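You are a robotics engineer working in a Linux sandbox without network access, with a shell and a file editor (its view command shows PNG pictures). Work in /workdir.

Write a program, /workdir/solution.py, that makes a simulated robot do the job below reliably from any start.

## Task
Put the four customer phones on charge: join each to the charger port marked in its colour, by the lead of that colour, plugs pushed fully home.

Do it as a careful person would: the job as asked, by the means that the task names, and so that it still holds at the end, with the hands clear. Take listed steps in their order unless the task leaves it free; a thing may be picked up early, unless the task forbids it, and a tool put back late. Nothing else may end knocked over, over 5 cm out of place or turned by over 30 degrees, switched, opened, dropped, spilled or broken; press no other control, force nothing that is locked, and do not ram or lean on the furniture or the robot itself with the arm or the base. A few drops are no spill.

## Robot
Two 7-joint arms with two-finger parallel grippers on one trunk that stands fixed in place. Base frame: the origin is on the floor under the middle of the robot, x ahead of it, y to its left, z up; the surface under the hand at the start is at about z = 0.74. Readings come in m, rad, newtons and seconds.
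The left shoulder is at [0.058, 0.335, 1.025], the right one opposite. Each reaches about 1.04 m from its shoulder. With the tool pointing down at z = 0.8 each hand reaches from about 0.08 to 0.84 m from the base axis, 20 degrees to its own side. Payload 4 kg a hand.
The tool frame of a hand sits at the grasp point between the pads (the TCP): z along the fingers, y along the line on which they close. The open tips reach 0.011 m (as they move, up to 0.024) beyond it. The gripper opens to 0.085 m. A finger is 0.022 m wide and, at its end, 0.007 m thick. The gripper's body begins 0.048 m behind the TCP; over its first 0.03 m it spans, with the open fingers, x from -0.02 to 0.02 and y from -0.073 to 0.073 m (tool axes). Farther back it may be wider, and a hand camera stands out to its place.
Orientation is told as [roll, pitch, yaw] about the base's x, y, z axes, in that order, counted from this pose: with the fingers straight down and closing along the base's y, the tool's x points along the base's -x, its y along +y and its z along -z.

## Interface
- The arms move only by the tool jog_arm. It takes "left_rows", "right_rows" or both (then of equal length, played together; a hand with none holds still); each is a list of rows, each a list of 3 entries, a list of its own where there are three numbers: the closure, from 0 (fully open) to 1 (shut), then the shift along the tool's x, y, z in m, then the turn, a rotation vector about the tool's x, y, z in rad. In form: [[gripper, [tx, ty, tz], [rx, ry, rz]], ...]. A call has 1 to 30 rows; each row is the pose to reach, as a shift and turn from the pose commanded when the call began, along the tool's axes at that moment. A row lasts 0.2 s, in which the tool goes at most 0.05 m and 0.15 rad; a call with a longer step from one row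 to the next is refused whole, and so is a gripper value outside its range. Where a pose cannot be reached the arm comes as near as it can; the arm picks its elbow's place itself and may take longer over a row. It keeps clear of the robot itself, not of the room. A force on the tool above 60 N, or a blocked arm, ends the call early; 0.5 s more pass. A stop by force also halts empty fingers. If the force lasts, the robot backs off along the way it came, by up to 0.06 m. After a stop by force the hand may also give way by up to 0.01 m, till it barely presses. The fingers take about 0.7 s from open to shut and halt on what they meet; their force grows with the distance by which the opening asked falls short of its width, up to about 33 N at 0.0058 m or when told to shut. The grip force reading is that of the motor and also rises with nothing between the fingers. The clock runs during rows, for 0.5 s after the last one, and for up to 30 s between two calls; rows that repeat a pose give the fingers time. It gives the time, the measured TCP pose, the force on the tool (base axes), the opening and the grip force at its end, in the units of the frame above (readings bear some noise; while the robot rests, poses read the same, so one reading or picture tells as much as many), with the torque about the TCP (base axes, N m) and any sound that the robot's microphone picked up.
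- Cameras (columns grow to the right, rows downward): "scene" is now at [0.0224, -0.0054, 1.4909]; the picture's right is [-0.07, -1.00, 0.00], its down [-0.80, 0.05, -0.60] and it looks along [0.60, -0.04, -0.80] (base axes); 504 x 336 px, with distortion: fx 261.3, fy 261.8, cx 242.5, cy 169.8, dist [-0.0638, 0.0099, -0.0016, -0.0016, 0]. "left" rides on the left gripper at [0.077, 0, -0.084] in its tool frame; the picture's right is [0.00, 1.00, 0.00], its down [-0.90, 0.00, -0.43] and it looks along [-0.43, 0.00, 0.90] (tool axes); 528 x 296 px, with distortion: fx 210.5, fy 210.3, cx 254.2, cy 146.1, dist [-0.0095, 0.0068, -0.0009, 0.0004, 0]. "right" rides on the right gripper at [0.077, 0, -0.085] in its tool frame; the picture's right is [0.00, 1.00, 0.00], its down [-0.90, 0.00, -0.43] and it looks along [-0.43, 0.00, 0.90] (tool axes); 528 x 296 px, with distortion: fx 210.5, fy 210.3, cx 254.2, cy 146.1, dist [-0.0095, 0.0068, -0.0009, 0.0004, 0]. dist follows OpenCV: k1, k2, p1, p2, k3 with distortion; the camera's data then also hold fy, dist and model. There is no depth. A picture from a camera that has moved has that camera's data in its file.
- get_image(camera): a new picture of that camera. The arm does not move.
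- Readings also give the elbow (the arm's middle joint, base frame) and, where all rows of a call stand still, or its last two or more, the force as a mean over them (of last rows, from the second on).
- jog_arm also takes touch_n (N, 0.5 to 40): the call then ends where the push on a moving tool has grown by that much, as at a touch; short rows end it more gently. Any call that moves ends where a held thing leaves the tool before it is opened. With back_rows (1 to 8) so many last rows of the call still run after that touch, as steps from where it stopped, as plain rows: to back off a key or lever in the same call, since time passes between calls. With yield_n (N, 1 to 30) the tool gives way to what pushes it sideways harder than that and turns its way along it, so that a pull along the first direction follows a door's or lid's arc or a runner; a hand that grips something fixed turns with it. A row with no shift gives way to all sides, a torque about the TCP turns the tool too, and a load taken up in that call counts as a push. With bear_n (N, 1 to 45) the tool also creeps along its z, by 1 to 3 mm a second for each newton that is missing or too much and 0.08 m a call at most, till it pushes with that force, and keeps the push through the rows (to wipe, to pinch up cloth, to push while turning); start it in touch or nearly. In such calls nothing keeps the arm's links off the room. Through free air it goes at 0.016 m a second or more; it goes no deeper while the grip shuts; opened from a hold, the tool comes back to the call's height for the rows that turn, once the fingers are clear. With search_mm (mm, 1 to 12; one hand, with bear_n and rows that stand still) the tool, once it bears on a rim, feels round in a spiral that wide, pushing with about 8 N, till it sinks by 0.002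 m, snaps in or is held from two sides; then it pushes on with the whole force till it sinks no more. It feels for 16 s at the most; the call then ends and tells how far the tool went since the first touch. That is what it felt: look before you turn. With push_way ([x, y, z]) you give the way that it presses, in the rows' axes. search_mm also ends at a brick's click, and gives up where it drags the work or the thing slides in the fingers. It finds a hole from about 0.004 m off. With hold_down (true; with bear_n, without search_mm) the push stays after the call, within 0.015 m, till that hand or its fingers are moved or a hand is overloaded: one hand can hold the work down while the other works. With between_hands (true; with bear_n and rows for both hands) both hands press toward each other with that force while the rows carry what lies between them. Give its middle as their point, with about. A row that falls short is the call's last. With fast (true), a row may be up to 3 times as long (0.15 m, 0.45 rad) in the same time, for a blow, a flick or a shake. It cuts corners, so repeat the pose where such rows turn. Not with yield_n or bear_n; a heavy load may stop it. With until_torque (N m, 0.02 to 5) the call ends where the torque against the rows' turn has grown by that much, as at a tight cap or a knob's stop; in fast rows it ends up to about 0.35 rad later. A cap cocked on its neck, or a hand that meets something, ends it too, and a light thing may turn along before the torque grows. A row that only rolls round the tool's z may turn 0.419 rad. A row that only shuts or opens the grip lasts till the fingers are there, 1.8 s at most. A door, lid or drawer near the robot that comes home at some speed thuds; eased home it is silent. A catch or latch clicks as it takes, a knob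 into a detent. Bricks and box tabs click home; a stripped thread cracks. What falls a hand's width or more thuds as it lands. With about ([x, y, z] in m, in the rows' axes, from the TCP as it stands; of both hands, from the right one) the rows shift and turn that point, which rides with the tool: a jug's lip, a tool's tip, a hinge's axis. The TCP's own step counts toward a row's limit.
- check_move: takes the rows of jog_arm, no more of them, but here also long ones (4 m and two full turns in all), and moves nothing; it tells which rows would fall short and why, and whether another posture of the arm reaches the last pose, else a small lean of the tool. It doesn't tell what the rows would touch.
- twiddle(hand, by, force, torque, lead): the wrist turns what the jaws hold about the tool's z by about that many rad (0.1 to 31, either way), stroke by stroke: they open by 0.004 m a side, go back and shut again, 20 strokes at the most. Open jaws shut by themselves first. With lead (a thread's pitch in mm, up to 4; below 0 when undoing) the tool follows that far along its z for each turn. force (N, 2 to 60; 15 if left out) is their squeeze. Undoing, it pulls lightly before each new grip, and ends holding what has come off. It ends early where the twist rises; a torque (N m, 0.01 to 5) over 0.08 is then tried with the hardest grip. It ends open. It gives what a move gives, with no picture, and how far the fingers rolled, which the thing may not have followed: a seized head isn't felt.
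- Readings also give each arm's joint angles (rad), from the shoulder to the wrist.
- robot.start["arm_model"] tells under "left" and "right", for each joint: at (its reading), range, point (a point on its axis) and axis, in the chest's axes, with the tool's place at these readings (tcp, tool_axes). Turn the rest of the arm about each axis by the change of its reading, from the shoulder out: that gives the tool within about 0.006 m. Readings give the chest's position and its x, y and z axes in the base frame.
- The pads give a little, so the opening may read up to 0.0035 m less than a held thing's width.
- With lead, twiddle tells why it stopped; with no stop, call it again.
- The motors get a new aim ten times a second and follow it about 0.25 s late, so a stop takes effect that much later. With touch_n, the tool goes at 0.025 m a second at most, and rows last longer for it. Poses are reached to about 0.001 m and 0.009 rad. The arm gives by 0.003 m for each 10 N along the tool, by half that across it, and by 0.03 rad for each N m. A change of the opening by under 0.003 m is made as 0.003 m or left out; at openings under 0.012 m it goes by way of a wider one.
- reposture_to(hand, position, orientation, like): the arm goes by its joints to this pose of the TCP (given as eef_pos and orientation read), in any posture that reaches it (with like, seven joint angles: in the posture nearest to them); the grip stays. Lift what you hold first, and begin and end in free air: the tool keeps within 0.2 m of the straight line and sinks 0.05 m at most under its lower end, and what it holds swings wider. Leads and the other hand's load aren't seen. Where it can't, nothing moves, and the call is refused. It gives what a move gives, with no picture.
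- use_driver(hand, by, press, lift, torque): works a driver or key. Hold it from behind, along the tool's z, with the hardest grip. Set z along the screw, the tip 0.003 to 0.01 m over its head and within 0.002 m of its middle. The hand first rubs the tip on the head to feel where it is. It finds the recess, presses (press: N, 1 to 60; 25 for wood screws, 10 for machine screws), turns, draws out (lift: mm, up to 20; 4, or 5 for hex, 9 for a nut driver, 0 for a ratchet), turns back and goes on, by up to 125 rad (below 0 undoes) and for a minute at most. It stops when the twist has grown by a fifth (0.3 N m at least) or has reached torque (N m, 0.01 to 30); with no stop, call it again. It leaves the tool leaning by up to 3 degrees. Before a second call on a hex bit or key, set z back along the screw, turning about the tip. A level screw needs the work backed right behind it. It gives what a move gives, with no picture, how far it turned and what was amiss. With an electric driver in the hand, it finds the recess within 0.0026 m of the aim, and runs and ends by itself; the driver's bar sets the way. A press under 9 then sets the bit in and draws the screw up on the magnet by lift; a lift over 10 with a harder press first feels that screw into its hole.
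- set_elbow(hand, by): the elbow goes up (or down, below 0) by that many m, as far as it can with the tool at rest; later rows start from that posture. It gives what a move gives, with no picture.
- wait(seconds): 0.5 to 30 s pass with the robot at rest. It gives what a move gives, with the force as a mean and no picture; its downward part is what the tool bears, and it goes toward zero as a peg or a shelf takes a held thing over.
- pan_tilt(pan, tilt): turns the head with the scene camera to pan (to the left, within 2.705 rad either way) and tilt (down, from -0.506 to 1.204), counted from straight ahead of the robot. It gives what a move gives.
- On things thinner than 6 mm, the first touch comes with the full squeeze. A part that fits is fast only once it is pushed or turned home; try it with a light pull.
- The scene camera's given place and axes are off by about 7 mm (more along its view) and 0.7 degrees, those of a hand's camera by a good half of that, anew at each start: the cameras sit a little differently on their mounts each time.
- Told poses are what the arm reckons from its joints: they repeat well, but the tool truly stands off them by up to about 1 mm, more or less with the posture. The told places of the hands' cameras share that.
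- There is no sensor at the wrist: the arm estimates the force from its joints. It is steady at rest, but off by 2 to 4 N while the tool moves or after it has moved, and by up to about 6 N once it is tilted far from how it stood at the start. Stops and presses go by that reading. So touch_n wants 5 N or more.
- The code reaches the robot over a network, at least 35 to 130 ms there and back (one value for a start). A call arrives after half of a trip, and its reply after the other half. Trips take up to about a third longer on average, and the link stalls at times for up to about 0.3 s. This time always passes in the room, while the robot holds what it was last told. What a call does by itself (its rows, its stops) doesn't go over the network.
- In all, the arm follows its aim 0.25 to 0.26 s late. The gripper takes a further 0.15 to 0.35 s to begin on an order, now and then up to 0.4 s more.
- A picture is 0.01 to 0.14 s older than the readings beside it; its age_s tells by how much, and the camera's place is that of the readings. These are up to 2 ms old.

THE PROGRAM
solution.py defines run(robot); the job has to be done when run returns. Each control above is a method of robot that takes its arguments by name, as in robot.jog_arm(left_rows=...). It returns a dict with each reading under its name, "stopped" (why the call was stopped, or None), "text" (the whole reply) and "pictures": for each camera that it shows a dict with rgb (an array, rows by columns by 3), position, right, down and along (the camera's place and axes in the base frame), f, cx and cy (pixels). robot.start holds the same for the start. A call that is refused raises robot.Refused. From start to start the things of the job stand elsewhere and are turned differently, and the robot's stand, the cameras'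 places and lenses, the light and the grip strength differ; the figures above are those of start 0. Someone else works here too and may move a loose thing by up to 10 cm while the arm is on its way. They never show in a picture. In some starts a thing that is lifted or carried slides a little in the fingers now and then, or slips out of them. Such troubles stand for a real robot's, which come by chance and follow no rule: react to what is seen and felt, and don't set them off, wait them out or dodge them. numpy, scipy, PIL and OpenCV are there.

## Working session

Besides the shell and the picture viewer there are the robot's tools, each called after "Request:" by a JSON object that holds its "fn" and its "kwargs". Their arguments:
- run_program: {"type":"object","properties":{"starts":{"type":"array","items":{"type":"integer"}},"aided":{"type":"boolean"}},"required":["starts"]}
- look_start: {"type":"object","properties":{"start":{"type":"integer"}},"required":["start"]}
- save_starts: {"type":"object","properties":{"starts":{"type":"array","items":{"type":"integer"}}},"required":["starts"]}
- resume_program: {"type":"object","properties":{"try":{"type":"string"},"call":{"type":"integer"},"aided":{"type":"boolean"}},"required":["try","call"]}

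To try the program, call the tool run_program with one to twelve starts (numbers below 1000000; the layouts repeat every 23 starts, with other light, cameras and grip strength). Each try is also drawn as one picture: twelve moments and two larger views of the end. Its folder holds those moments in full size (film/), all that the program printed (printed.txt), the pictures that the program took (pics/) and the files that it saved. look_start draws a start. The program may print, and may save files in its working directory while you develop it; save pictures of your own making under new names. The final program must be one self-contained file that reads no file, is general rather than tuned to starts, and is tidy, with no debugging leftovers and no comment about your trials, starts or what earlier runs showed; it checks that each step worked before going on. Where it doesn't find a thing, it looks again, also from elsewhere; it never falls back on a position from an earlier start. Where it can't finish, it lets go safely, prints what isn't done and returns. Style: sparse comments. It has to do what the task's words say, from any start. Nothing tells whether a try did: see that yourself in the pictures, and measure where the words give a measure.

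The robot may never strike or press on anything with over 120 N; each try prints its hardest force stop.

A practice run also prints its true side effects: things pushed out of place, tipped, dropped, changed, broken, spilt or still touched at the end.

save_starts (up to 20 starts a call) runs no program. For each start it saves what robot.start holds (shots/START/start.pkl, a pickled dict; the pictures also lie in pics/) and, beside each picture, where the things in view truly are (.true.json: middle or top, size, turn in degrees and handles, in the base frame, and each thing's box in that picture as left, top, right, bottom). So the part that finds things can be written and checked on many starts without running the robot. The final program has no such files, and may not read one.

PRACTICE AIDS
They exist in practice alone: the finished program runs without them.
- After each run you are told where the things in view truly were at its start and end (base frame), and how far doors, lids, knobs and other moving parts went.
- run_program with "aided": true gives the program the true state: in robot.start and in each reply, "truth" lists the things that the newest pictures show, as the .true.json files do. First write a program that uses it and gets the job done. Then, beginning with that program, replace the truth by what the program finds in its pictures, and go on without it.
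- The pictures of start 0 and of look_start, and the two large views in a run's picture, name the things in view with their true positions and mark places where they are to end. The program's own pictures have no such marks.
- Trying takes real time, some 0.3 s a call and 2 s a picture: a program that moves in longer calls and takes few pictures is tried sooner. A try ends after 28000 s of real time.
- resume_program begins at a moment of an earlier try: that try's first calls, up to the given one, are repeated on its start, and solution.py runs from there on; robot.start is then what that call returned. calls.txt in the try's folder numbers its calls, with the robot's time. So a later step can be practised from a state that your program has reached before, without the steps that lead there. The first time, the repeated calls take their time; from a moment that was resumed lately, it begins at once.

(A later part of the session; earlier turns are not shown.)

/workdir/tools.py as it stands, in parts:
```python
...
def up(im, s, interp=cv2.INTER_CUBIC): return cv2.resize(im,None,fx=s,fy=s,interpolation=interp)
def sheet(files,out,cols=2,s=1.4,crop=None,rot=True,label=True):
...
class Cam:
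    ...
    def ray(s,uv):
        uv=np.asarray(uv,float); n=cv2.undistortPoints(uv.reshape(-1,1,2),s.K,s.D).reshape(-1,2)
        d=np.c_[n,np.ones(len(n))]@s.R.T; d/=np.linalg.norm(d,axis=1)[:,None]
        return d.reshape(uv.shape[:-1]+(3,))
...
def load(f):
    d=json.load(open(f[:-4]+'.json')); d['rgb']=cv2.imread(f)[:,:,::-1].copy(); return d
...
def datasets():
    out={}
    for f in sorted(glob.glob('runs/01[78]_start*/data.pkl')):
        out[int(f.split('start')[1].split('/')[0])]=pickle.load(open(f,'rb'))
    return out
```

```bash
cd /workdir; mkdir -p src; cat > src/a_head.py <<'EOF'
"""Puts four phones on charge: each lead goes from the charger port of its colour to its phone."""
import itertools
from collections import namedtuple

import cv2
import numpy as np
from scipy import ndimage
from scipy.optimize import least_squares
from scipy.spatial.transform import Rotation

# hue (degrees) and saturation under white light
COLOURS = {'red': (3, 0.73), 'yellow': (48, 0.80), 'green': (132, 0.58), 'blue': (220, 0.68)}

Shape = namedtuple('Shape', 'length width height nose')
SHAPES = {'wide': Shape(0.026, 0.016, 0.008, 0.012),
          'small': Shape(0.022, 0.0124, 0.0065, 0.0065),
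          'pin': Shape(0.025, 0.009, 0.009, 0.012)}

TABLE_Z = 0.74
CAMERA_IN_TOOL = np.array([0.077, 0.0, -0.084])
FINGER_REACH = 0.024
FULL_GAP = 0.085
UP = np.array([0.0, 0.0, 1.0])


def unit(v):
    return np.asarray(v, float) / np.linalg.norm(v)


def ahead(yaw):
    return np.array([np.cos(yaw), np.sin(yaw), 0.0])


def leftward(yaw):
    return np.array([-np.sin(yaw), np.cos(yaw), 0.0])


def wrap(angle):
    return (angle + np.pi) % (2 * np.pi) - np.pi


def turned(roll=0.0, pitch=0.0, yaw=0.0):
    return Rotation.from_euler('xyz', [roll, pitch, yaw]).as_matrix()


def tool_axes(roll=0.0, pitch=0.0, yaw=0.0):
    return turned(roll, pitch, yaw) @ np.diag([-1.0, 1.0, -1.0])


EOF
cat > src/b_view.py <<'EOF'
class View:
    """A hand camera's picture, with the pose of the camera and the amount of each colour in each pixel."""

    def __init__(self, picture, mount):
        self.told_place = np.array(picture['position'], float)
        u, _, vt = np.linalg.svd(np.array([picture['right'], picture['down'], picture['along']], float).T)
        self.told_axes = u @ vt
        self.focal = np.array([picture['f'], picture.get('fy', picture['f'])])
        self.centre = np.array([picture['cx'], picture['cy']])
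        self.dist = np.array(picture.get('dist', np.zeros(5)), float)
        self.remount(mount)
        rgb = self.balanced(picture['rgb'].astype(np.float32) / 255)
        hue, saturation, self.value = cv2.split(cv2.cvtColor(rgb, cv2.COLOR_RGB2HSV))
        self.cover, self.chroma = {}, {}
        for colour, (own_hue, own_saturation) in COLOURS.items():
            off = np.abs((hue - own_hue + 180) % 360 - 180)
            fit = np.clip((15 - off) / 5 if colour in ('red', 'yellow') else (32 - off) / 12, 0, 1)
            self.cover[colour] = (fit * np.clip(saturation / own_saturation, 0, 1)
                                  * np.clip((self.value * saturation - 0.03) / 0.04, 0, 1))
            self.chroma[colour] = fit * saturation * self.value

    @staticmethod
    def balanced(rgb):
        gain = np.ones(3, np.float32)
        for limit in (0.35, 0.15, 0.1):
            top, low = (rgb * gain).max(2), (rgb * gain).min(2)
            grey = rgb[(top > 0.2) & (top < 0.95) & (top - low < limit * top)]
            if len(grey) > 500:
                gain = 1 / np.median(grey / grey.mean(1, keepdims=True), 0)
        return rgb * gain

    def remount(self, mount):
        self.place = self.told_place + self.told_axes @ mount[:3]
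        self.axes = self.told_axes @ Rotation.from_rotvec(mount[3:]).as_matrix()

    def pixel(self, points):
        q = (np.asarray(points, float) - self.place) @ self.axes
        depth = np.maximum(q[..., 2], 1e-3)
        x, y = np.clip(q[..., 0] / depth, -3, 3), np.clip(q[..., 1] / depth, -3, 3)
        k1, k2, p1, p2, k3 = self.dist
        r2 = np.minimum(x * x + y * y, 3)
        gain = 1 + r2 * (k1 + r2 * (k2 + r2 * k3))
        return np.stack([x * gain + 2 * p1 * x * y + p2 * (r2 + 2 * x * x),
                         y * gain + 2 * p2 * x * y + p1 * (r2 + 2 * y * y)], -1) * self.focal + self.centre

    def shows(self, points, margin=4):
        """Whether points fall in the part of the picture that the fingers never cover."""
        u, v = np.moveaxis(self.pixel(points), -1, 0)
        rows, columns = self.value.shape
        last_row = min(rows - margin, self.centre[1] + 0.11 * self.focal[1])
        return (u > margin) & (u < columns - margin) & (v > margin) & (v < last_row)

    def sample(self, image, points):
        uv = self.pixel(points).astype(np.float32)
        return cv2.remap(image, uv[..., 0], uv[..., 1], cv2.INTER_LINEAR)


def grid(origin, first, second, first_steps, second_steps):
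    return origin + first_steps[:, None, None] * first + second_steps[None, :, None] * second


def blobs(mask):
    count, labels = cv2.connectedComponents(mask.astype(np.uint8))
    return [np.nonzero(labels == k) for k in range(1, count)]


def opened(mask, rows, columns):
    return cv2.morphologyEx(mask.astype(np.uint8), cv2.MORPH_OPEN, np.ones((rows, columns), np.uint8))


def find_marks(view):
    """The charger's four colour marks: one blob of each colour, evenly spaced on a line."""
    plane = grid(np.array([0, 0, TABLE_Z + 0.03]), ahead(0), leftward(0),
                 np.arange(0.3, 0.95, 0.002), np.arange(-0.6, 0.6, 0.002))
    choices = []
    for colour in COLOURS:
        found = blobs(opened(view.sample(view.cover[colour], plane) > 0.5, 5, 9))
        choices.append([plane[b].mean(0) for b in found if 0.0003 < len(b[0]) * 0.002 ** 2 < 0.002][:8])
    best, least = None, 0.004
    for marks in itertools.product(*choices):
        row = np.array(sorted(marks, key=lambda p: p[1]))
        step = (row[3] - row[0]) / 3
        error = np.abs(row - row[0] - np.arange(4)[:, None] * step).max()
        if 0.04 < step[1] < 0.09 and error < least:
            best, least = dict(zip(COLOURS, marks)), error
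    return best


def facing(points):
    """The heading that looks square at a row of points."""
    points = np.array(list(points))
    return -np.arctan(np.polyfit(points[:, 1], points[:, 0], 1)[0])


def find_phone(view, colour, middle, yaw):
    """Length and middle of the nearest long edge of that colour behind the charger."""
    plane = grid(np.array([*middle[:2], TABLE_Z + 0.057]), ahead(yaw), leftward(yaw),
                 np.arange(0.025, 0.15, 0.001), np.arange(-0.3, 0.3, 0.001))
    edges = blobs(opened(view.sample(view.cover[colour], plane) > 0.6, 4, 35))
    if not edges:
        return 0, None
    rows, columns = min(edges, key=lambda b: b[0].min())
    return np.ptp(columns), plane[int(rows.mean()), (columns.min() + columns.max()) // 2]


def find_hole(view, colour, guess, yaw, within):
    """Middle and width of the dark opening in a coloured upright face near the guess, or None."""
    step = 0.00025
    plane = grid(guess, UP, leftward(yaw), np.arange(-within - 0.008, within + 0.008, step),
                 np.arange(-within - 0.03, within + 0.03, step))
    chroma = ndimage.gaussian_filter(view.sample(view.chroma[colour], plane), 1.5)
    face = ndimage.grey_closing(chroma, size=(1, int(0.024 / step)))
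    dip = (face - chroma) / np.maximum(face, 0.06)
    off = np.abs(plane - guess).max(2)
    strength = ndimage.gaussian_filter(dip, (5, 8)) * np.clip(1.3 - off / within, 0, 1) ** 0.5
    peak = np.unravel_index(np.argmax(strength), dip.shape)
    if strength[peak] < 0.2:
        return None
    level = 0.5 * ndimage.gaussian_filter(dip, 2)[peak]
    labels = ndimage.label(dip > level)[0]
    hole = np.nonzero(labels == labels[peak])
    height, width = np.ptp(hole[0]) * step, np.ptp(hole[1]) * step
    if not labels[peak] or not (0.002 < height < 0.011 and 0.003 < width < 0.019):
        return None
    return np.average(plane[hole], 0, dip[hole] - level), width


def meeting_point(rays):
    across = [np.eye(3) - np.outer(way, way) for _, way in rays]
    return np.linalg.solve(sum(across), sum(m @ origin for m, (origin, _) in zip(across, rays)))


def calibrate(views, guesses, yaw):
    """Finds the ports in all views and fits their places together with the camera's true mounting."""
    ports, mount, widths = dict(guesses), np.zeros(6), {}
    for within in (0.014, 0.007, 0.005):
        sightings = {}
        for key, place in ports.items():
            for view in views:
                way = unit(place - view.place)
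                if view.shows(place, 20) and way @ ahead(yaw) > 0.45:
                    hole = find_hole(view, key[0], place, yaw, within)
                    if hole:
                        sightings.setdefault(key, []).append((view, view.pixel(hole[0]), hole[1]))
        keys = [key for key in sightings if len(sightings[key]) >= 3]
        if not keys:
            return None

        def misfit(x):
            for view in views:
                view.remount(x[:6])
            errors = [(view.pixel(x[6 + 3 * k:9 + 3 * k]) - uv) / 0.4
                      for k, key in enumerate(keys) for view, uv, _ in sightings[key]]
            return np.concatenate(errors + [x[:3] / 0.008, x[3:6] / 0.014])

        fit = least_squares(misfit, np.concatenate([mount] + [ports[key] for key in keys]), x_scale=0.001,
                            loss='soft_l1' if within > 0.01 else 'cauchy', max_nfev=60)
        errors = np.abs(misfit(fit.x))
        mount = fit.x[:6]
        ports.update(zip(keys, fit.x[6:].reshape(-1, 3)))
        widths = {key: np.median([width for _, _, width in sightings[key]]) for key in keys}
    return mount, {key: ports[key] for key in keys}, widths, np.median(errors)


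EOF
cat > t2.py <<'EOF'
from tools import datasets, load
import time,glob
exec(open('src/a_head.py').read()+open('src/b_view.py').read())
np.set_printoptions(precision=1,suppress=True,linewidth=200)
TR={('blue','c'):(.658,.094,.759),('red','c'):(.658,.0313,.759),('yellow','c'):(.658,-.0313,.759),('green','c'):(.658,-.094,.759),
    ('red','p'):(.723,.141,.795),('blue','p'):(.723,.047,.7975),('green','p'):(.723,-.047,.795),('yellow','p'):(.723,-.141,.798)}
D=datasets(); import pickle; M={}
for s,d in D.items():
    sv=[View(e['pic'],np.zeros(6)) for e in d['log'] if e['tag']=='station']
    ms=[find_marks(v) for v in sv]; ms=[m for m in ms if m]
    m={c:np.mean([x[c] for x in ms],0) for c in COLOURS}; yaw=facing(m.values()); mid=np.mean(list(m.values()),0)
    g={(c,'c'):m[c]-0.008*ahead(yaw)-0.01*UP for c in m}
    for c in m: g[c,'p']=max((find_phone(v,c,mid,yaw) for v in sv),key=lambda x:x[0])[1]
    sh=np.array([0,d['y0'],0])
    print(s,len(ms),'yaw %.3f'%yaw,'rough',' '.join(str((g[k]-TR[k]-sh)*1000) for k in [('red','c')]+[(c,'p') for c in m]))
    for side in ('left','right'):
        t=time.time()
        vs=[View(e['pic'],np.zeros(6)) for e in d['log'] if e['tag'][0]=='c' and e['side']==side]
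        mount,ports,w,err=calibrate(vs,g,yaw); M[s,side]=mount
        E=np.array([ports[k]-TR[k]-sh for k in TR if k in ports])*1000
        print('  ',side[0],len(ports),mount*1000,'err %.2f'%err,'mean',E[:4].mean(0),E[4:].mean(0),'sd',E.std(0),np.array([w.get((c,'p'),0) for c in m])*1000,'%.1fs'%(time.time()-t))
pickle.dump(M,open('mounts.pkl','wb'))
EOF
python t2.py
```

```text
1 2 yaw 0.001 rough [ 4.5 -0.3  1. ] [3.3 2.8 2. ] [ 8.7 -6.2 -1. ] [ 6.6 -2.2  2. ] [ 7.4  5.8 -0.5]
   l 4 [ 3.4  0.9  0.  -2.2 -3.8  2.4] err 0.25 mean [1.  0.4 1.1] [nan nan nan] sd [0.5 0.3 0.1] [0 0 0 0] 1.4s
   r 4 [ 1.7 -1.3  7.7 -5.8 -3.3  7.6] err 0.19 mean [ 0.4 -0.4  0.4] [nan nan nan] sd [0.1 0.3 0.1] [0 0 0 0] 1.4s
4 2 yaw 0.005 rough [ 2.  -1.8  1. ] [ 1.3 -1.6  2. ] [ 5.8  2.4 -1. ] [ 0.4 -3.6  2. ] [ 2.9 -5.6 -0.5]
   l 5 [-0.1  2.9  2.9 -4.2  6.7  4.1] err 0.26 mean [ 0.  -0.2 -0.8] [-1.4 -0.3 -1.7] sd [0.6 0.2 0.4] [ 0.   0.  11.5  0. ] 1.4s
   r 4 [-2.1  0.7  0.9 -3.9 -0.5  1.9] err 0.15 mean [0.6 0.4 0.3] [nan nan nan] sd [0.3 0.2 0.3] [0 0 0 0] 1.4s
10 2 yaw 0.003 rough [ 6.2 -1.2  1. ] [ 4.9 -5.7  2. ] [ 6.8  3.3 -1. ] [ 7.5 -1.7  2. ] [ 8.2  0.3 -0.5]
   l 4 [ 3.4 -0.6 -7.7 -3.8 -2.   2. ] err 0.13 mean [0.  0.4 1.1] [nan nan nan] sd [0.1 0.2 0.1] [0 0 0 0] 1.2s
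   r 4 [-1.   0.  -2.6  2.5  0.4  2.7] err 0.10 mean [ 0.7 -0.2 -0.5] [nan nan nan] sd [0.1 0.2 0.1] [0 0 0 0] 1.1s
14 2 yaw -0.001 rough [3.9 6.7 1. ] [ 5.4 10.8  2. ] [ 6.2 -2.2 -1. ] [7.3 6.8 2. ] [10.4 13.8 -0.5]
   l 4 [-1.5  1.   5.7 -4.1  3.   0.9] err 0.21 mean [0.1 2.  0.6] [nan nan nan] sd [0.4 0.3 0.3] [0 0 0 0] 1.2s
   r 4 [-1.8 -1.7 11.4 -3.4 -0.9  1.2] err 0.16 mean [ 0.1  1.3 -1.4] [nan nan nan] sd [0.1 0.3 0. ] [0 0 0 0] 1.1s
15 2 yaw 0.003 rough [4.4 3.7 1. ] [ 7.  -4.5  2. ] [-2.4 14.5 -1. ] [10.4  0.5  2. ] [12.2  1.5 -0.5]
   l 5 [-1.3  3.1 -6.  -6.3 -7.4  0.3] err 0.22 mean [ 0.1  0.3 -0.5] [ 3.4 17.7 -8.6] sd [1.3 6.9 3.2] [ 0.  10.4  0.   0. ] 1.5s
   r 4 [-4.6  3.3 -5.7  1.3 10.6  1.4] err 0.27 mean [ 0.7 -1.2  6.3] [nan nan nan] sd [0.5 0.3 0.3] [0 0 0 0] 1.5s
16 2 yaw 0.002 rough [2.2 0.6 1. ] [-0.5 -6.8  2. ] [ 3.   6.2 -1. ] [0.8 6.2 2. ] [ 4.7  1.2 -0.5]
   l 4 [-1.7  0.2 -4.2 -8.4  0.7 -4.9] err 0.19 mean [0.5 0.  0.9] [nan nan nan] sd [0.1 0.2 0.2] [0 0 0 0] 1.4s
   r 4 [-2.5  1.3 -1.7  1.1  0.5 10. ] err 0.12 mean [-0.1 -0.9  0.6] [nan nan nan] sd [0.3 0.2 0.3] [0 0 0 0] 1.3s
19 2 yaw -0.003 rough [ 2.9 -2.2  1. ] [-0.8 -4.9  2. ] [11.2 -7.9 -1. ] [ 8.6 -2.9  2. ] [ 2.9 -0.9 -0.5]
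   l 4 [-0.7 -1.4  5.2 -0.4 -0.4 -2.5] err 0.16 mean [ 0.2 -0.   0.5] [nan nan nan] sd [0.1 0.2 0.1] [0 0 0 0] 1.2s
   r 7 [ 2.7  4.7  9.1 -8.3 10.3 -4.8] err 0.37 mean [0.2 0.1 1.6] [-1.2  0.1  1.3] sd [0.8 0.2 0.3] [10.8  0.  11.2  5.4] 2.0s
21 2 yaw -0.000 rough [7.5 0.2 1. ] [ 9.5 -7.3  2. ] [ 7.5 -2.3 -1. ] [4.5 1.7 2. ] [13.5 -1.3 -0.5]
   l 4 [-5.6  0.1  9.  -4.1 -0.5 -3.4] err 0.18 mean [0.7 0.2 0.1] [nan nan nan] sd [0.1 0.2 0.1] [0 0 0 0] 1.3s
   r 4 [ 1.5 -4.2 -4.7  2.2  1.6  1.4] err 0.19 mean [ 0.6  0.3 -0.9] [nan nan nan] sd [0.2 0.2 0.1] [0 0 0 0] 1.4s
7 2 yaw 0.010 rough [7.  3.4 1. ] [6. 4. 2.] [ 9.7  6.1 -1. ] [8.8 5.1 2. ] [ 9.8  9.1 -0.5]
   l 4 [ 3.  -1.8 -2.2 -3.1 -9.3 -0.1] err 0.24 mean [0.7 1.1 0.6] [nan nan nan] sd [0.1 0.2 0.1] [0 0 0 0] 1.5s
   r 4 [-2.6 -1.  -0.2  1.4 -5.3  4. ] err 0.12 mean [ 0.7  0.5 -0.8] [nan nan nan] sd [0.2 0.2 0.1] [0 0 0 0] 1.4s
8 2 yaw -0.002 rough [5.1 0.6 1. ] [6.5 2.3 2. ] [ 6.8 -0.7 -1. ] [8.1 0.3 2. ] [ 9.3  4.3 -0.5]
   l 4 [ 1.5  1.9 -1.4  0.5 -2.4 -0.8] err 0.24 mean [1.3 0.2 1.2] [nan nan nan] sd [0.3 0.2 0.3] [0 0 0 0] 1.2s
   r 4 [ 1.4 -1.4  6.5 -3.6 -2.1  0.1] err 0.19 mean [ 0.8 -0.5 -1. ] [nan nan nan] sd [0.1 0.2 0. ] [0 0 0 0] 1.3s/workdir/t2.py:21: RuntimeWarning: Mean of empty slice.
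  print('  ',side[0],len(ports),mount*1000,'err %.2f'%err,'mean',E[:4].mean(0),E[4:].mean(0),'sd',E.std(0),np.array([w.get((c,'p'),0) for c in m])*1000,'%.1fs'%(time.time()-t))
numpy/_core/_methods.py:136: RuntimeWarning: invalid value encountered in divide
  ret = um.true_divide(
```

```bash
cd /workdir; python - <<'EOF'
s=open('src/b_view.py').read()
s=s.replace('''    def shows(self, points, margin=4):
        """Whether points fall in the part of the picture that the fingers never cover."""
        u, v = np.moveaxis(self.pixel(points), -1, 0)
        rows, columns = self.value.shape
        last_row = min(rows - margin, self.centre[1] + 0.11 * self.focal[1])
        return (u > margin) & (u < columns - margin) & (v > margin) & (v < last_row)
''','''    def shows(self, points, margin=4, below=0.08):
        """Whether points are in the picture and short of the part that the fingers reach into."""
        u, v = np.moveaxis(self.pixel(points), -1, 0)
        columns = self.value.shape[1]
        return (u > margin) & (u < columns - margin) & (v > margin) & (v < self.centre[1] + below * self.focal[1])
''')
s=s.replace("view.shows(place, 20)","view.shows(place, 20, 0.35)")
open('src/b_view.py','w').write(s)
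EOF
python t2.py 2>&1 | grep -v rough
```

```text
   l 8 [ 3.6 -0.3  0.2 -5.2 -4.3  2.6] err 0.31 mean [0.8 0.4 0.5] [-0.6  0.1  0.2] sd [1.2 0.3 0.6] [11.5  5.5 12.2  5. ] 2.6s
   r 8 [ 1.7 -1.7  7.6 -7.5 -3.4  6.7] err 0.20 mean [ 0.3 -0.4  0.1] [-0.7 -0.5 -0.3] sd [0.5 0.2 0.4] [11.5  5.5 11.5  5.4] 2.5s
   l 8 [-0.   2.3  2.9 -7.4  6.4  3.8] err 0.28 mean [ 0.1 -0.2 -0.9] [ 6.1 -2.4 -6.3] sd [9.5 2.7 6.5] [10.8 12.5 10.9  5.5] 2.6s
   r 8 [-2.4  0.7  1.  -3.1  1.1  2.5] err 0.21 mean [0.6 0.4 0.3] [-0.5  0.4 -0.2] sd [0.6 0.2 0.5] [10.8  5.5 11.2  5.2] 2.3s
   l 8 [ 3.6 -0.9 -7.5 -3.7 -2.5  1.4] err 0.22 mean [0.1 0.5 0.8] [-0.9  0.4  0.1] sd [0.6 0.3 0.5] [11.   5.8 11.9  5.5] 2.2s
   r 8 [-1.   0.4 -2.4  4.   0.7  3.1] err 0.16 mean [ 0.8 -0.2 -0.4] [-0.4 -0.2 -1. ] sd [0.6 0.1 0.5] [11.8  5.5 12.8  5.6] 2.2s
   l 8 [-1.4  0.2  5.5 -7.9  2.   0.3] err 0.22 mean [-0.   1.9  0.3] [-1.5  2.  -0.1] sd [1.  0.3 0.3] [10.8  5.5 11.6  5.5] 2.6s
   r 8 [-1.9 -1.4 11.2 -3.5  0.3  2.2] err 0.25 mean [ 0.1  1.4 -1. ] [-1.1  1.3 -1.5] sd [0.6 0.2 0.3] [11.4  5.5 12.   5.4] 2.3s
   l 8 [-1.7  3.4 -6.  -6.9 -5.3  0.8] err 0.22 mean [ 0.3  0.3 -0.1] [-1.   0.2 -0.5] sd [0.7 0.2 0.4] [11.   5.5 12.   5.5] 2.8s
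   r 8 [-4.7  2.7 -5.2  3.7 11.3  0.8] err 0.39 mean [ 0.6 -1.2  5.2] [-0.4 -0.8  4.6] sd [0.6 0.3 0.7] [10.9  6.4 11.2  5.5] 3.2s
   l 8 [ -1.8  -0.3  -4.1 -10.1   1.3  -4.7] err 0.27 mean [0.5 0.1 0.5] [-0.5  0.1  0.2] sd [0.5 0.2 0.4] [11.2  5.6 11.2  5.5] 2.2s
   r 8 [-2.5  1.5 -1.6  2.5  0.4  9.8] err 0.16 mean [-0.  -0.9  0.5] [-1.2 -1.  -0.1] sd [0.7 0.2 0.6] [11.1  5.5 11.5  5.5] 2.0s
   l 8 [-0.7 -1.5  5.2 -1.7 -0.1 -2.4] err 0.22 mean [ 0.3 -0.   0.5] [-0.9 -0.   0.3] sd [0.6 0.2 0.3] [11.   5.5 11.2  5.5] 2.3s
   r 8 [ 2.5  4.7  9.2 -6.7 11.3 -4.7] err 0.37 mean [0.2 0.1 1.4] [-1.1  0.2  1. ] sd [0.7 0.2 0.3] [10.9  5.5 11.   5.5] 2.3s
   l 7 [-5.6 -0.2  8.9 -6.1 -0.4 -3.3] err 0.20 mean [0.6 0.3 0.1] [-0.5  0.3 -0.1] sd [0.6 0.2 0.2] [ 0.   5.5 11.5  5.2] 2.1s
   r 8 [ 1.5 -4.3 -4.8  0.2  1.9  1.2] err 0.23 mean [ 0.7  0.3 -0.7] [-0.5  0.1 -1. ] sd [0.6 0.2 0.4] [10.8  5.5 11.2  5.4] 2.4s
   l 7 [ 3.  -2.  -2.4 -4.6 -9.1 -0.1] err 0.29 mean [0.6 1.1 0.6] [-1.   1.   0.4] sd [0.8 0.2 0.2] [12.2  0.  11.   5.2] 2.4s
   r 8 [-2.5 -0.7 -0.3  1.8 -5.6  3.6] err 0.20 mean [ 0.7  0.5 -0.6] [-0.8  0.5 -0.9] sd [0.8 0.3 0.4] [10.9  5.8 11.2  5.5] 2.5s
   l 8 [ 1.6  1.9 -1.3  1.3 -2.1 -0.6] err 0.25 mean [1.3 0.3 1.1] [0.2 0.3 0.7] sd [0.8 0.2 0.6] [10.9  5.2 11.1  5.5] 2.7s
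   r 8 [ 1.2 -1.2  6.6 -2.5 -1.7 -0.1] err 0.21 mean [ 0.8 -0.6 -1. ] [11.2 -3.8 -6.4] sd [15.2  4.2  6.5] [10.8  6.8 11.8  5.6] 3.0s
```

```bash
cd /workdir; cat > t3.py <<'EOF'
from tools import datasets, load, sheet
import time,glob,sys
exec(open('src/a_head.py').read()+open('src/b_view.py').read())
np.set_printoptions(precision=1,suppress=True,linewidth=200)
TR={('blue','c'):(.6584,.094,.759),('red','c'):(.6584,.0313,.759),('yellow','c'):(.6584,-.0313,.759),('green','c'):(.6584,-.094,.759),
    ('red','p'):(.7222,.141,.795),('blue','p'):(.7222,.047,.7975),('green','p'):(.7222,-.047,.795),('yellow','p'):(.7222,-.141,.798)}
D=datasets(); import pickle; M=pickle.load(open('mounts.pkl','rb'))
for s,side in ((15,'right'),(19,'right'),(21,'right')):
    d=D[s]; sh=np.array([0,d['y0'],0]); print(s,side)
    for e in d['log']:
        if e['tag'][0]=='c' and e['side']==side:
            v=View(e['pic'],M[s,side]); out=[]
            for k,p in TR.items():
                p=np.array(p)+sh
                h=find_hole(v,k[0],p,0,.009) if v.shows(p,20,.35) else None
                out.append('%5.1f %5.1f'%tuple((h[0]-p)[1:]*1000) if h else ' '*11)
            print(e['tag'],'|'.join(out),e['pic'].get('age_s'), e['R'].T@(v.told_place-e['p'])*1000)
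EOF
python t3.py
```

```text
15 right
c0            | -1.8   5.3| -1.4   5.5| -1.6   5.8|           | -1.3   5.5| -1.3   4.6| -1.2   5.9 0.038 [ 76.5   0.  -85.6]
c1  -1.1   5.1| -1.7   5.4| -0.9   5.7| -0.8   6.0| -0.9   3.7| -1.2   5.5| -1.3   4.1| -0.5   5.8 0.032 [ 76.4  -0.1 -85.5]
c2  -0.9   5.1| -1.3   5.4| -0.4   5.7|           | -0.9   3.8| -0.9   5.3| -0.4   4.4|            0.025 [ 76.7   0.2 -85.4]
c3  -1.2   4.9| -2.1   5.2| -1.3   5.3| -1.3   5.6|           | -1.4   4.9| -1.4   4.0| -0.7   5.1 0.027 [ 76.1   0.4 -85.4]
c4  -0.3   4.9| -1.3   5.2| -0.6   5.6| -0.7   5.8|           | -0.6   5.5| -0.6   4.4|            0.05 [ 76.3   0.4 -85.3]
c5  -0.3   5.2| -1.3   5.5| -1.2   5.7| -1.6   6.0| -0.3   4.7| -1.0   5.9| -1.3   5.2| -1.2   6.3 0.038 [ 76.5   0.4 -85.2]
c6  -2.2   7.0| -2.1   7.3| -0.5   7.5|  0.9   7.9| -1.2   3.7|           | -0.4   4.7| -4.5  -3.5 0.04 [ 76.5   0.  -85.1]
19 right
c0            |  0.2   1.1|  0.4   1.1|  0.0   1.4|           |  0.4   1.4|  0.1   0.6| -0.1   1.6 0.089 [ 76.5   0.2 -85.6]
c1   0.5   0.9| -0.2   1.1|  0.2   1.3|  0.1   1.6|  0.7   0.3|  0.1   1.3| -0.2   0.5|  0.4   1.5 0.105 [ 76.4   0.  -85.4]
c2   0.1   0.8| -0.4   1.1|  0.3   1.2|           |  0.2   0.6|  0.1   1.0|  0.4   0.7|            0.087 [ 76.6  -0.1 -85.4]
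c3   1.5   0.7|  0.4   0.8|  0.5   1.0|  0.1   1.2|           |  0.1   1.1|  0.1   0.7|  0.4   1.3 0.093 [ 76.    0.3 -85.6]
c4            |  0.1   0.6|  0.4   0.8|  0.2   1.1|           |  0.6   1.0|  0.8   0.2|            0.112 [ 76.5   0.  -85.2]
c5   1.0   1.0|  0.1   1.1|  0.4   1.4| -0.1   1.7|  1.1   0.7|  0.4   1.4|  0.6   0.9|  0.4   1.8 0.102 [ 76.7  -0.3 -85.4]
c6   1.7   0.5|  0.6   0.7|  0.9   0.9|  0.6   1.4|  1.4  -0.1|           |  0.5   0.6|  1.0   1.3 0.102 [ 76.1   0.4 -85.4]
21 right
c0            | -0.4  -0.5|  0.4  -0.5|  0.0  -0.5|           | -0.1  -0.5|  0.1  -1.8|  0.2  -0.5 0.053 [ 76.7   0.  -85.4]
c1  -0.1  -0.3| -0.3  -0.3|  0.4  -0.2|  0.3  -0.2| -0.3  -1.3| -0.1  -0.3| -0.4  -1.2|  0.3  -0.2 0.047 [ 76.4  -0.  -85.5]
c2   0.6  -0.4|  0.2  -0.4|  0.9  -0.4|           | -0.1  -1.5|  0.2  -0.5|  0.2  -1.3|            0.051 [ 76.2   0.3 -85.3]
c3   0.2  -0.1| -0.2  -0.2|  0.6  -0.4|  0.3  -0.5|           | -0.1  -0.3| -0.1  -0.9|  0.3  -0.4 0.056 [ 76.1   0.5 -85.6]
c4   0.3  -0.3|  0.1  -0.3|  0.7  -0.3|  0.3  -0.2|           |  0.2  -0.4|  0.8  -1.2|            0.028 [ 76.3   0.  -85.4]
c5   0.1  -0.6|  0.1  -0.5|  0.7  -0.5|  0.5  -0.5| -0.2  -1.3|  0.1  -0.7|  0.4  -1.2|  0.5  -0.7 0.029 [ 76.5   0.  -85.3]
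c6   0.2  -0.4| -0.2  -0.6|  0.3  -0.6| -0.0  -0.6|  0.1  -2.0|           |  0.0  -1.3|  0.1  -0.2 0.037 [ 76.5  -0.1 -85.4]
```

```bash
cd /workdir; cat > t4.py <<'EOF'
from tools import *
exec(open('src/a_head.py').read()+open('src/b_view.py').read())
D=datasets(); M=pickle.load(open('mounts.pkl','rb')); ims=[]
for s,side in ((10,'right'),(4,'left'),(16,'left')):
    d=D[s]; e=[e for e in d['log'] if e['tag']=='c5' and e['side']==side][0]; v=View(e['pic'],M[s,side]); im=e['pic']['rgb'][:,:,::-1]
    for sg in (1,-1):
        P=np.array([[x,sg*(e['gap']/2+y),.011] for x in(.011,-.011) for y in (0,.007)]); uv=v.pixel(e['p']+P@e['R'].T)
        u0,v0=(uv[0]-[25,12]).astype(int); c=up(np.clip(im[v0:v0+50,u0:u0+50]*1.6,0,255).astype(np.uint8),6)
        for q in uv: cv2.circle(c,tuple(((q-[u0,v0]+.5)*6).astype(int)),2,(0,0,255),-1)
        ims.append(c[::-1,::-1])
    for col,p in (('green',(.7222,-.047,.795)),('blue',(.7222,.047,.7975)),('red',(.6584,.0313,.759))):
        p=np.array(p)+[0,d['y0'],0]; pl=grid(p,-UP,-leftward(0),np.arange(-150,150)*.00012,np.arange(-150,150)*.00012)
        c=np.clip(v.sample(im,pl)*1.6,0,255).astype(np.uint8); cv2.circle(c,(150,150),2,(255,0,255),-1); ims.append(c)
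sheet(ims,'v/a.png',cols=5,s=1,rot=False)
EOF
python t4.py
```

```text
(no output)
```

View /workdir/v/a.png

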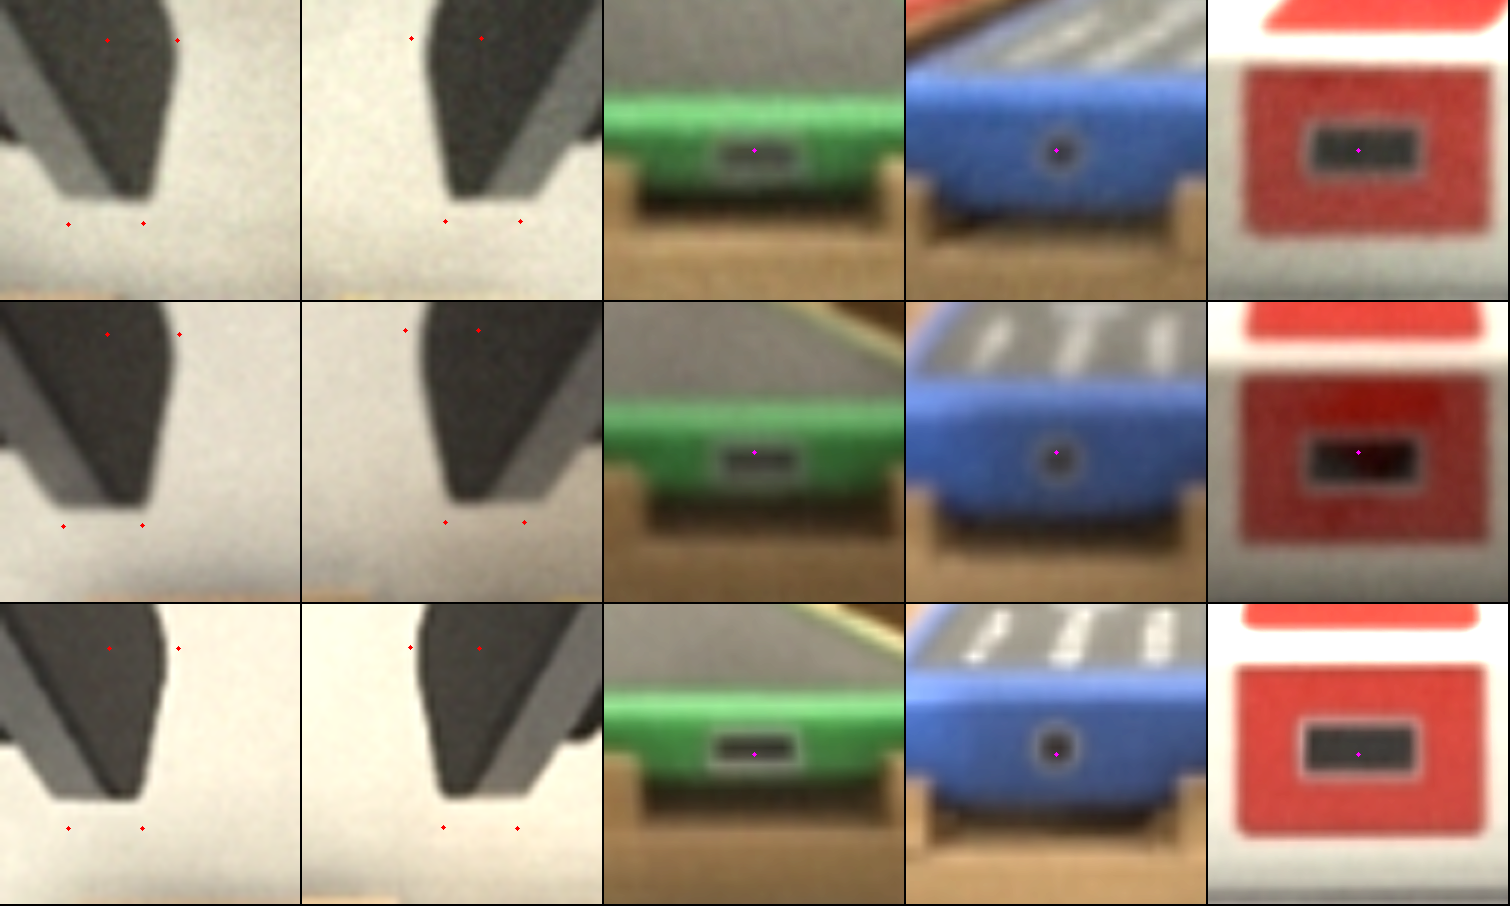

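```bash
cd /workdir; python - <<'EOF'
s=open('src/b_view.py').read()
s=s.replace('''    dip = (face - chroma) / np.maximum(face, 0.06)
''','''    dip = (face - chroma) / np.maximum(face, np.maximum(0.06, 0.6 * ndimage.maximum_filter(face, (17, 1))))
''')
a=s.index('def meeting_point'); b=s.index('def calibrate')
s=s[:a]+'''def find_fingertip(backlit, expected, outward):
    """Pixel of an open finger's inner corner, in a picture where only the fingers are dark."""
    u0, v0 = np.round(expected - 24).astype(int)
    patch = backlit[v0:v0 + 48, u0:u0 + 48]
    dark, bright = np.percentile(patch, [5, 70])
    ink = np.clip((bright - patch) / (bright - dark), 0, 1)
    finger = max(blobs(ink > 0.6), key=lambda b: len(b[0]))
    top = finger[0].min()
    inner = (outward * finger[1][finger[0] == top + 3]).min() * outward
    if bright < 2 * dark or not (6 < top < 38 and 8 < inner < 40):
        return None

    def edge(profile):
        level = (profile[:2].mean() + profile[-2:].mean()) / 2
        k = max(1, np.argmax(profile > level))
        return k - (profile[k] - level) / (profile[k] - profile[k - 1])

    row = top - 5 + edge(ink[top - 5:top + 6, inner + outward * np.arange(2, 5)].mean(1))
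    across = inner + outward * np.arange(-5, 6)
    column = np.interp(row + 5, range(top + 2, top + 9), [edge(ink[r, across]) for r in range(top + 2, top + 9)])
    return np.array([u0 + inner + outward * (column - 5), v0 + row])


'''+s[b:]
open('src/b_view.py','w').write(s)
EOF
cat > t5.py <<'EOF'
from tools import *
exec(open('src/a_head.py').read()+open('src/b_view.py').read())
np.set_printoptions(precision=2,suppress=True,linewidth=200)
D=datasets(); M=pickle.load(open('mounts.pkl','rb')); ims=[]; R=[]
for s,d in D.items():
  for side in ('left','right'):
    es=[e for e in d['log'] if e['tag'][0]=='c' and e['side']==side]; vs=[View(e['pic'],M[s,side]) for e in es]
    back=np.sort([v.value for v in vs],0)[-2]; e=es[1]; v=vs[1]; out=[]; ways=[]
    o=e['R'].T@(v.place-e['p'])
    for sg in (1,-1):
        ex=v.pixel(e['p']+e['R']@[.009,sg*.0426,.011]); uv=find_fingertip(back,ex,sg)
        c=Cam(dict(e['pic'],position=v.place,right=v.axes[:,0],down=v.axes[:,1],along=v.axes[:,2])); w=e['R'].T@c.ray(uv); ways.append(w)
        u0,v0=(uv-20).astype(int); im=up(back[v0:v0+40,u0:u0+40]*255,4).clip(0,255).astype(np.uint8); im=cv2.cvtColor(im,8); cv2.circle(im,tuple(((uv-[u0,v0]+.5)*4).astype(int)),1,(0,0,255),-1); ims.append(im)
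    w0,w1=[w/w[2] for w in ways]; t=e['gap']/(w0[1]-w1[1]); P=o+t*(w0+w1)/2
    R.append(P*1000); print(s,side,e['gap'],P*1000,(w0[0]-w1[0])*t*1000)
print(np.median(R,0),np.std(R,0))
sheet(ims,'v/a.png',cols=10,s=1,rot=False)
EOF
python t5.py
```

```text
1 left 0.0853 [ 7.92  0.3  10.88] -0.20130951343044015
1 right 0.0853 [ 7.52 -0.36 11.67] 0.04634413010669925
4 left 0.0852 [ 8.46 -0.27 11.43] -0.23709167260333078
4 right 0.0852 [ 7.63  0.44 11.62] 0.188770263444197
10 left 0.0851 [ 7.19  0.19 10.27] -0.11002135892617083
10 right 0.0851 [ 8.35 -0.24 11.98] -0.2257632647287005
14 left 0.0851 [ 7.86  0.91 11.41] 0.027787736504824644
14 right 0.0851 [ 8.1   0.15 12.75] -0.32344857812752487
15 left 0.0851 [ 8.47  0.54 11.44] 0.03242782656678728
15 right 0.0851 [ 4.32 -0.86  7.25] 0.1850461121871398
16 left 0.0852 [ 7.62  0.12 11.18] 0.3008790853227592
16 right 0.0852 [ 7.08 -0.26 10.59] 0.13862008304259332
19 left 0.0853 [ 8.1   0.27 12.05] -0.13650560760430133
19 right 0.0853 [ 7.07  0.46 10.25] 0.036267114502458474
21 left 0.0853 [ 7.95 -0.03 12.12] 0.23476714826550493
21 right 0.0853 [ 8.17  0.   11.91] 0.006092537726138858
7 left 0.0852 [ 7.29  0.49 11.36] 0.048361712360903156
7 right 0.0852 [ 8.02  0.24 12.63] 0.12140239423832035
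8 left 0.0851 [ 7.   -0.1  11.52] -0.22666630944962782
8 right 0.0851 [ 7.94 -0.66 12.69] -0.2544895141177856
[ 7.89  0.14 11.48] [0.88 0.42 1.17]
```

View /workdir/v/a.png

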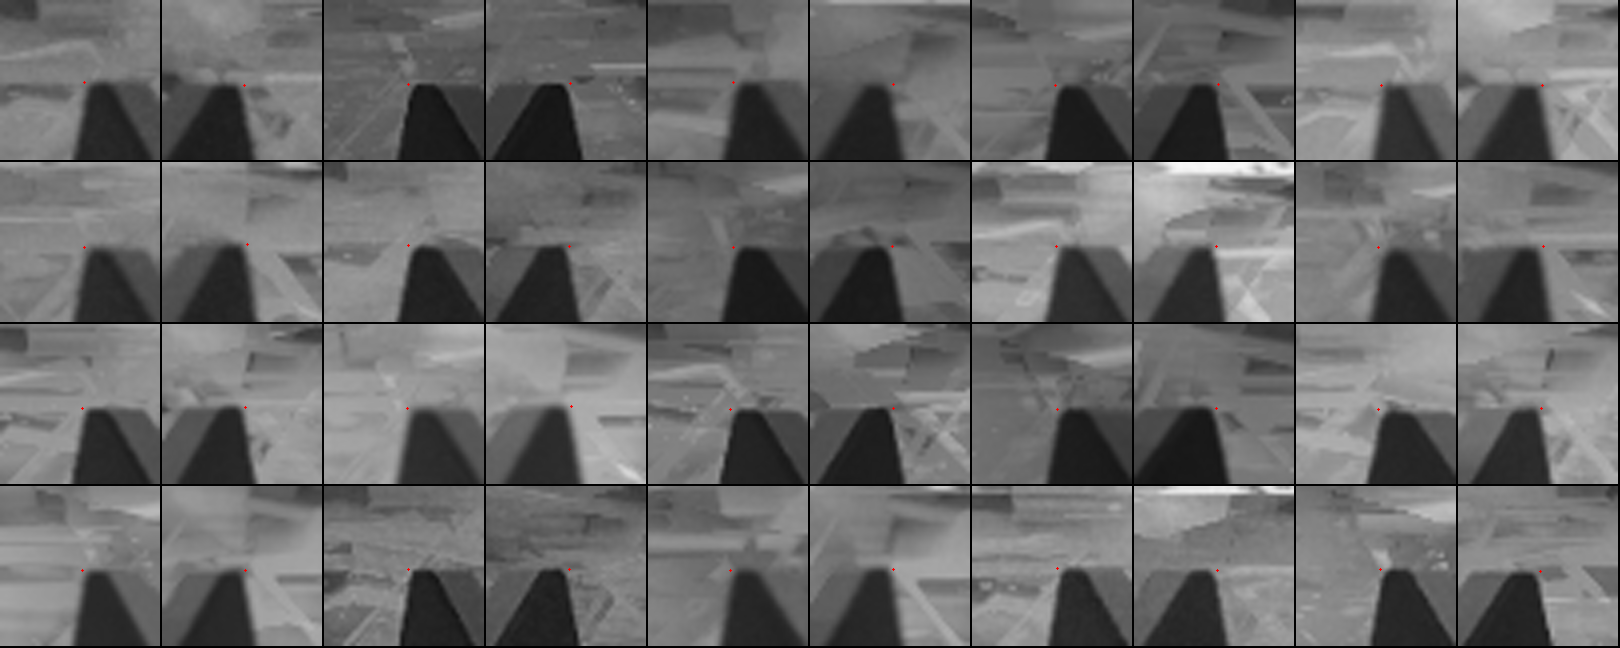

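```bash
cd /workdir; python - <<'EOF'
s=open('src/b_view.py').read()
s=s.replace('''        self.cover, self.chroma = {}, {}
''','''        self.vividness = saturation * self.value
        self.cover, self.chroma = {}, {}
''').replace('''np.clip((self.value * saturation - 0.03) / 0.04, 0, 1))
            self.chroma[colour] = fit * saturation * self.value''','''np.clip((self.vividness - 0.03) / 0.04, 0, 1))
            self.chroma[colour] = fit * self.vividness''')
s=s.replace('''    chroma = ndimage.gaussian_filter(view.sample(view.chroma[colour], plane), 1.5)
    face = ndimage.grey_closing(chroma, size=(1, int(0.024 / step)))
    dip = (face - chroma) / np.maximum(face, np.maximum(0.06, 0.6 * ndimage.maximum_filter(face, (17, 1))))
''','''    chroma, vividness = (ndimage.gaussian_filter(view.sample(image, plane), 1.5)
                         for image in (view.chroma[colour], view.vividness))
    face = ndimage.grey_closing(chroma, size=(1, int(0.024 / step)))
    dip = (face - vividness) / np.maximum(face, np.maximum(0.06, 0.6 * ndimage.maximum_filter(face, (17, 1))))
''')
a=s.index('def calibrate')
s=s[:a]+'''def calibrate(views, guesses, yaw, fingertips):
    """Fits the camera's true mounting together with the ports' places. fingertips are as in the last view."""
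    ports, mount = dict(guesses), np.zeros(6)
    backlit = np.sort([view.value for view in views], 0)[-2]
    for within in (0.015, 0.008, 0.005):
        tips = [(tip, find_fingertip(backlit, views[-1].pixel(tip), outward))
                for tip, outward in zip(fingertips, (1, -1))]
        tips = [(tip, uv) for tip, uv in tips if uv is not None]
        sightings = {key: [] for key in ports}
        for (key, place), view in itertools.product(ports.items(), views):
            if view.shows(place, 20, 0.35) and unit(place - view.place) @ ahead(yaw) > 0.45:
                hole = find_hole(view, key[0], place, yaw, within)
                if hole:
                    sightings[key].append((view, view.pixel(hole[0]), hole[1]))
        keys = [key for key in ports if len(sightings[key]) >= 3]
        if len(keys) < 3:
            return None

        def misfit(x):
            for view in views:
                view.remount(x[:6])
            errors = [(view.pixel(x[6 + 3 * k:9 + 3 * k]) - uv) / 0.4
                      for k, key in enumerate(keys) for view, uv, _ in sightings[key]]
            errors += [(views[-1].pixel(tip) - uv) / 0.25 for tip, uv in tips]
            return np.concatenate(errors + [x[:3] / 0.008, x[3:6] / 0.014])

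        x = np.concatenate([mount] + [ports[key] for key in keys])
        for loss, scale in (('soft_l1', 4), ('cauchy', 2)):
            x = least_squares(misfit, x, x_scale=0.001, loss=loss, f_scale=scale, max_nfev=40).x
        errors = np.abs(misfit(x))
        mount = x[:6]
        ports.update(zip(keys, x[6:].reshape(-1, 3)))
    widths = {key: np.median([width for _, _, width in sightings[key]]) for key in keys}
    return mount, {key: ports[key] for key in keys}, widths, np.median(errors)


'''
open('src/b_view.py','w').write(s)
s=open('t2.py').read()
s=s.replace("calibrate(vs,g,yaw)","calibrate(vs,g,yaw,[e['p']+e['R']@[.0079,sg*e['gap']/2,.0115] for e in [[e for e in d['log'] if e['tag']=='c6' and e['side']==side][0]] for sg in (1,-1)])").replace('.658,','.6584,').replace('.723,','.7222,').replace("'mean',E[:4].mean(0),E[4:].mean(0),'sd',E.std(0)","'mean',E[:4].mean(0),E[[4,6]].mean(0) if len(E)==8 else '',E[5::2].mean(0),'sd',E.std(0)")
open('t2.py','w').write(s)
EOF
python t2.py 2>&1 | grep -v rough
```

```text
   l 8 [ 3.7 -0.4  0.6 -1.9 -5.3  2.3] err 0.32 mean [ 0.4  0.3 -0.3] [ 1.1 -0.2 -0.8] [-0.2  0.  -0.1] sd [1.  0.4 0.4] [11.   5.8 11.2  5.2] 2.9s
   r 8 [ 2.2 -1.8  7.3 -9.  -3.5  7.2] err 0.23 mean [-0.2  0.   0.4] [ 0.2 -0.2 -0.1] [ 0.1 -0.1  0.3] sd [0.2 0.2 0.2] [11.1  5.8 11.2  5.5] 2.7s
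   l 8 [ 0.2  3.1  2.8 -5.7  5.3  3.2] err 0.30 mean [-0.3 -0.2 -0.3] [ 0.1 -0.3 -1. ] [-0.2 -0.3 -0.2] sd [0.3 0.2 0.4] [10.8  5.5 11.   5.8] 2.7s
   r 8 [-2.6  0.2  0.9 -5.   1.   2.9] err 0.24 mean [0.1 0.2 0.1] [ 0.5  0.1 -0.5] [0.  0.2 0.2] sd [0.3 0.2 0.4] [10.8  5.5 11.   5.4] 3.0s
   l 8 [ 3.6 -1.5 -6.9 -2.6 -2.8  1.3] err 0.27 mean [-0.3  0.5 -0. ] [-0.1  0.2 -0.9] [ 0.2  0.2 -0.3] sd [0.2 0.2 0.4] [10.8  5.9 11.2  5.8] 3.2s
   r 8 [-0.6  0.8 -2.7  3.6 -0.   2.4] err 0.20 mean [0.5 0.1 0.2] [ 0.6 -0.1 -0.5] [0.6 0.1 0.1] sd [0.1 0.1 0.3] [10.8  5.5 11.2  5.6] 3.2s
   l 8 [-1.7  0.2  5.9 -5.5  2.   0.4] err 0.29 mean [-0.4  1.6 -0.1] [-0.8  1.4 -0.6] [ 0.2  1.7 -0.4] sd [0.6 0.3 0.3] [10.8  5.5 11.2  5.5] 3.5s
   r 8 [-1.7 -1.1 10.6 -7.4 -0.7  1.5] err 0.36 mean [-0.3  1.4 -0.1] [-0.1  1.3 -0.4] [-0.2  1.3 -0.1] sd [0.1 0.2 0.2] [10.8  5.5 10.8  5.4] 3.2s
   l 8 [-1.8  3.9 -5.9 -5.6 -5.3  0.8] err 0.22 mean [-0.   0.2  0.1] [ 0.5 -0.2 -0.7] [-0.   0.   0.1] sd [0.3 0.3 0.4] [11.   5.5 11.   5.8] 3.1s
   r 8 [-4.3 -1.8 -2.7  6.3 12.6  1.3] err 0.51 mean [ 0.2 -0.6 -0.4] [-0.5 -0.8 -0.7] [ 0.3 -0.3 -0.3] sd [0.8 0.3 0.3] [10.6  5.2 11.   5.6] 3.2s
   l 8 [-1.7 -0.2 -3.6 -7.   0.8 -4.5] err 0.28 mean [0.2 0.1 0.1] [ 0.7 -0.  -0.6] [ 0.5 -0.   0. ] sd [0.2 0.2 0.3] [10.8  5.6 11.1  5.5] 2.7s
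   r 8 [-2.3  0.8 -1.1  3.2  0.6  9.9] err 0.26 mean [-0.4 -0.7 -0.4] [-0.1 -1.  -1.4] [-0.4 -0.7 -0.5] sd [0.3 0.2 0.5] [10.8  5.5 11.   5.5] 2.8s
   l 8 [-0.9 -1.6  5.3 -1.5 -0.7 -2.6] err 0.26 mean [-0.1 -0.3  0.4] [ 0.2 -0.4 -0.1] [-0.1 -0.3  0.6] sd [0.2 0.2 0.3] [10.8  5.5 11.   5.5] 3.2s
   r 8 [ 2.   3.3  9.9 -6.8 11.5 -4.5] err 0.42 mean [-0.3 -0.4 -0.1] [-0.7 -0.6 -0.4] [-0.3 -0.1 -0.1] sd [0.5 0.3 0.2] [10.8  5.2 11.   5.5] 2.8s
   l 8 [-5.5  0.1  8.5 -7.5 -0.9 -3.5] err 0.28 mean [0.2 0.2 0.6] [-0.1  0.2  0.4] [0.2 0.3 0.8] sd [0.2 0.2 0.2] [11.   5.2 11.   5.5] 3.2s
   r 8 [ 1.2 -3.9 -4.9 -0.1  2.1  1.4] err 0.29 mean [ 0.3  0.1 -0.2] [ 0.6 -0.2 -0.8] [ 0.3 -0.1 -0.1] sd [0.2 0.2 0.3] [11.   5.5 11.   5.4] 3.1s
   l 8 [ 2.2 -2.5 -2.4 -6.  -8.7  0.3] err 0.25 mean [0.1 0.5 0.4] [0.3 0.1 0. ] [0.1 0.3 0.6] sd [0.2 0.3 0.2] [10.8  5.6 11.1  5.5] 3.1s
   r 8 [-2.7  0.1 -0.9 -0.1 -6.4  3.7] err 0.23 mean [0.4 0.3 0.7] [0.3 0.1 0.4] [0.3 0.3 0.9] sd [0.2 0.2 0.2] [10.6  5.5 11.2  5.6] 2.8s
   l 8 [ 2.   0.4 -1.2 -3.9 -3.6 -1.3] err 0.30 mean [0.8 0.5 0.3] [ 1.2  0.3 -0. ] [0.4 0.4 0.8] sd [0.5 0.3 0.5] [10.8  5.5 10.8  5.5] 3.0s
   r 8 [ 2.  -1.1  5.9 -7.4 -3.4 -1. ] err 0.27 mean [ 0.3 -0.1 -0.1] [ 0.5 -0.3 -0.2] [ 0.4 -0.2  0.2] sd [0.1 0.2 0.2] [10.8  5.5 11.2  5.5] 3.0s
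```

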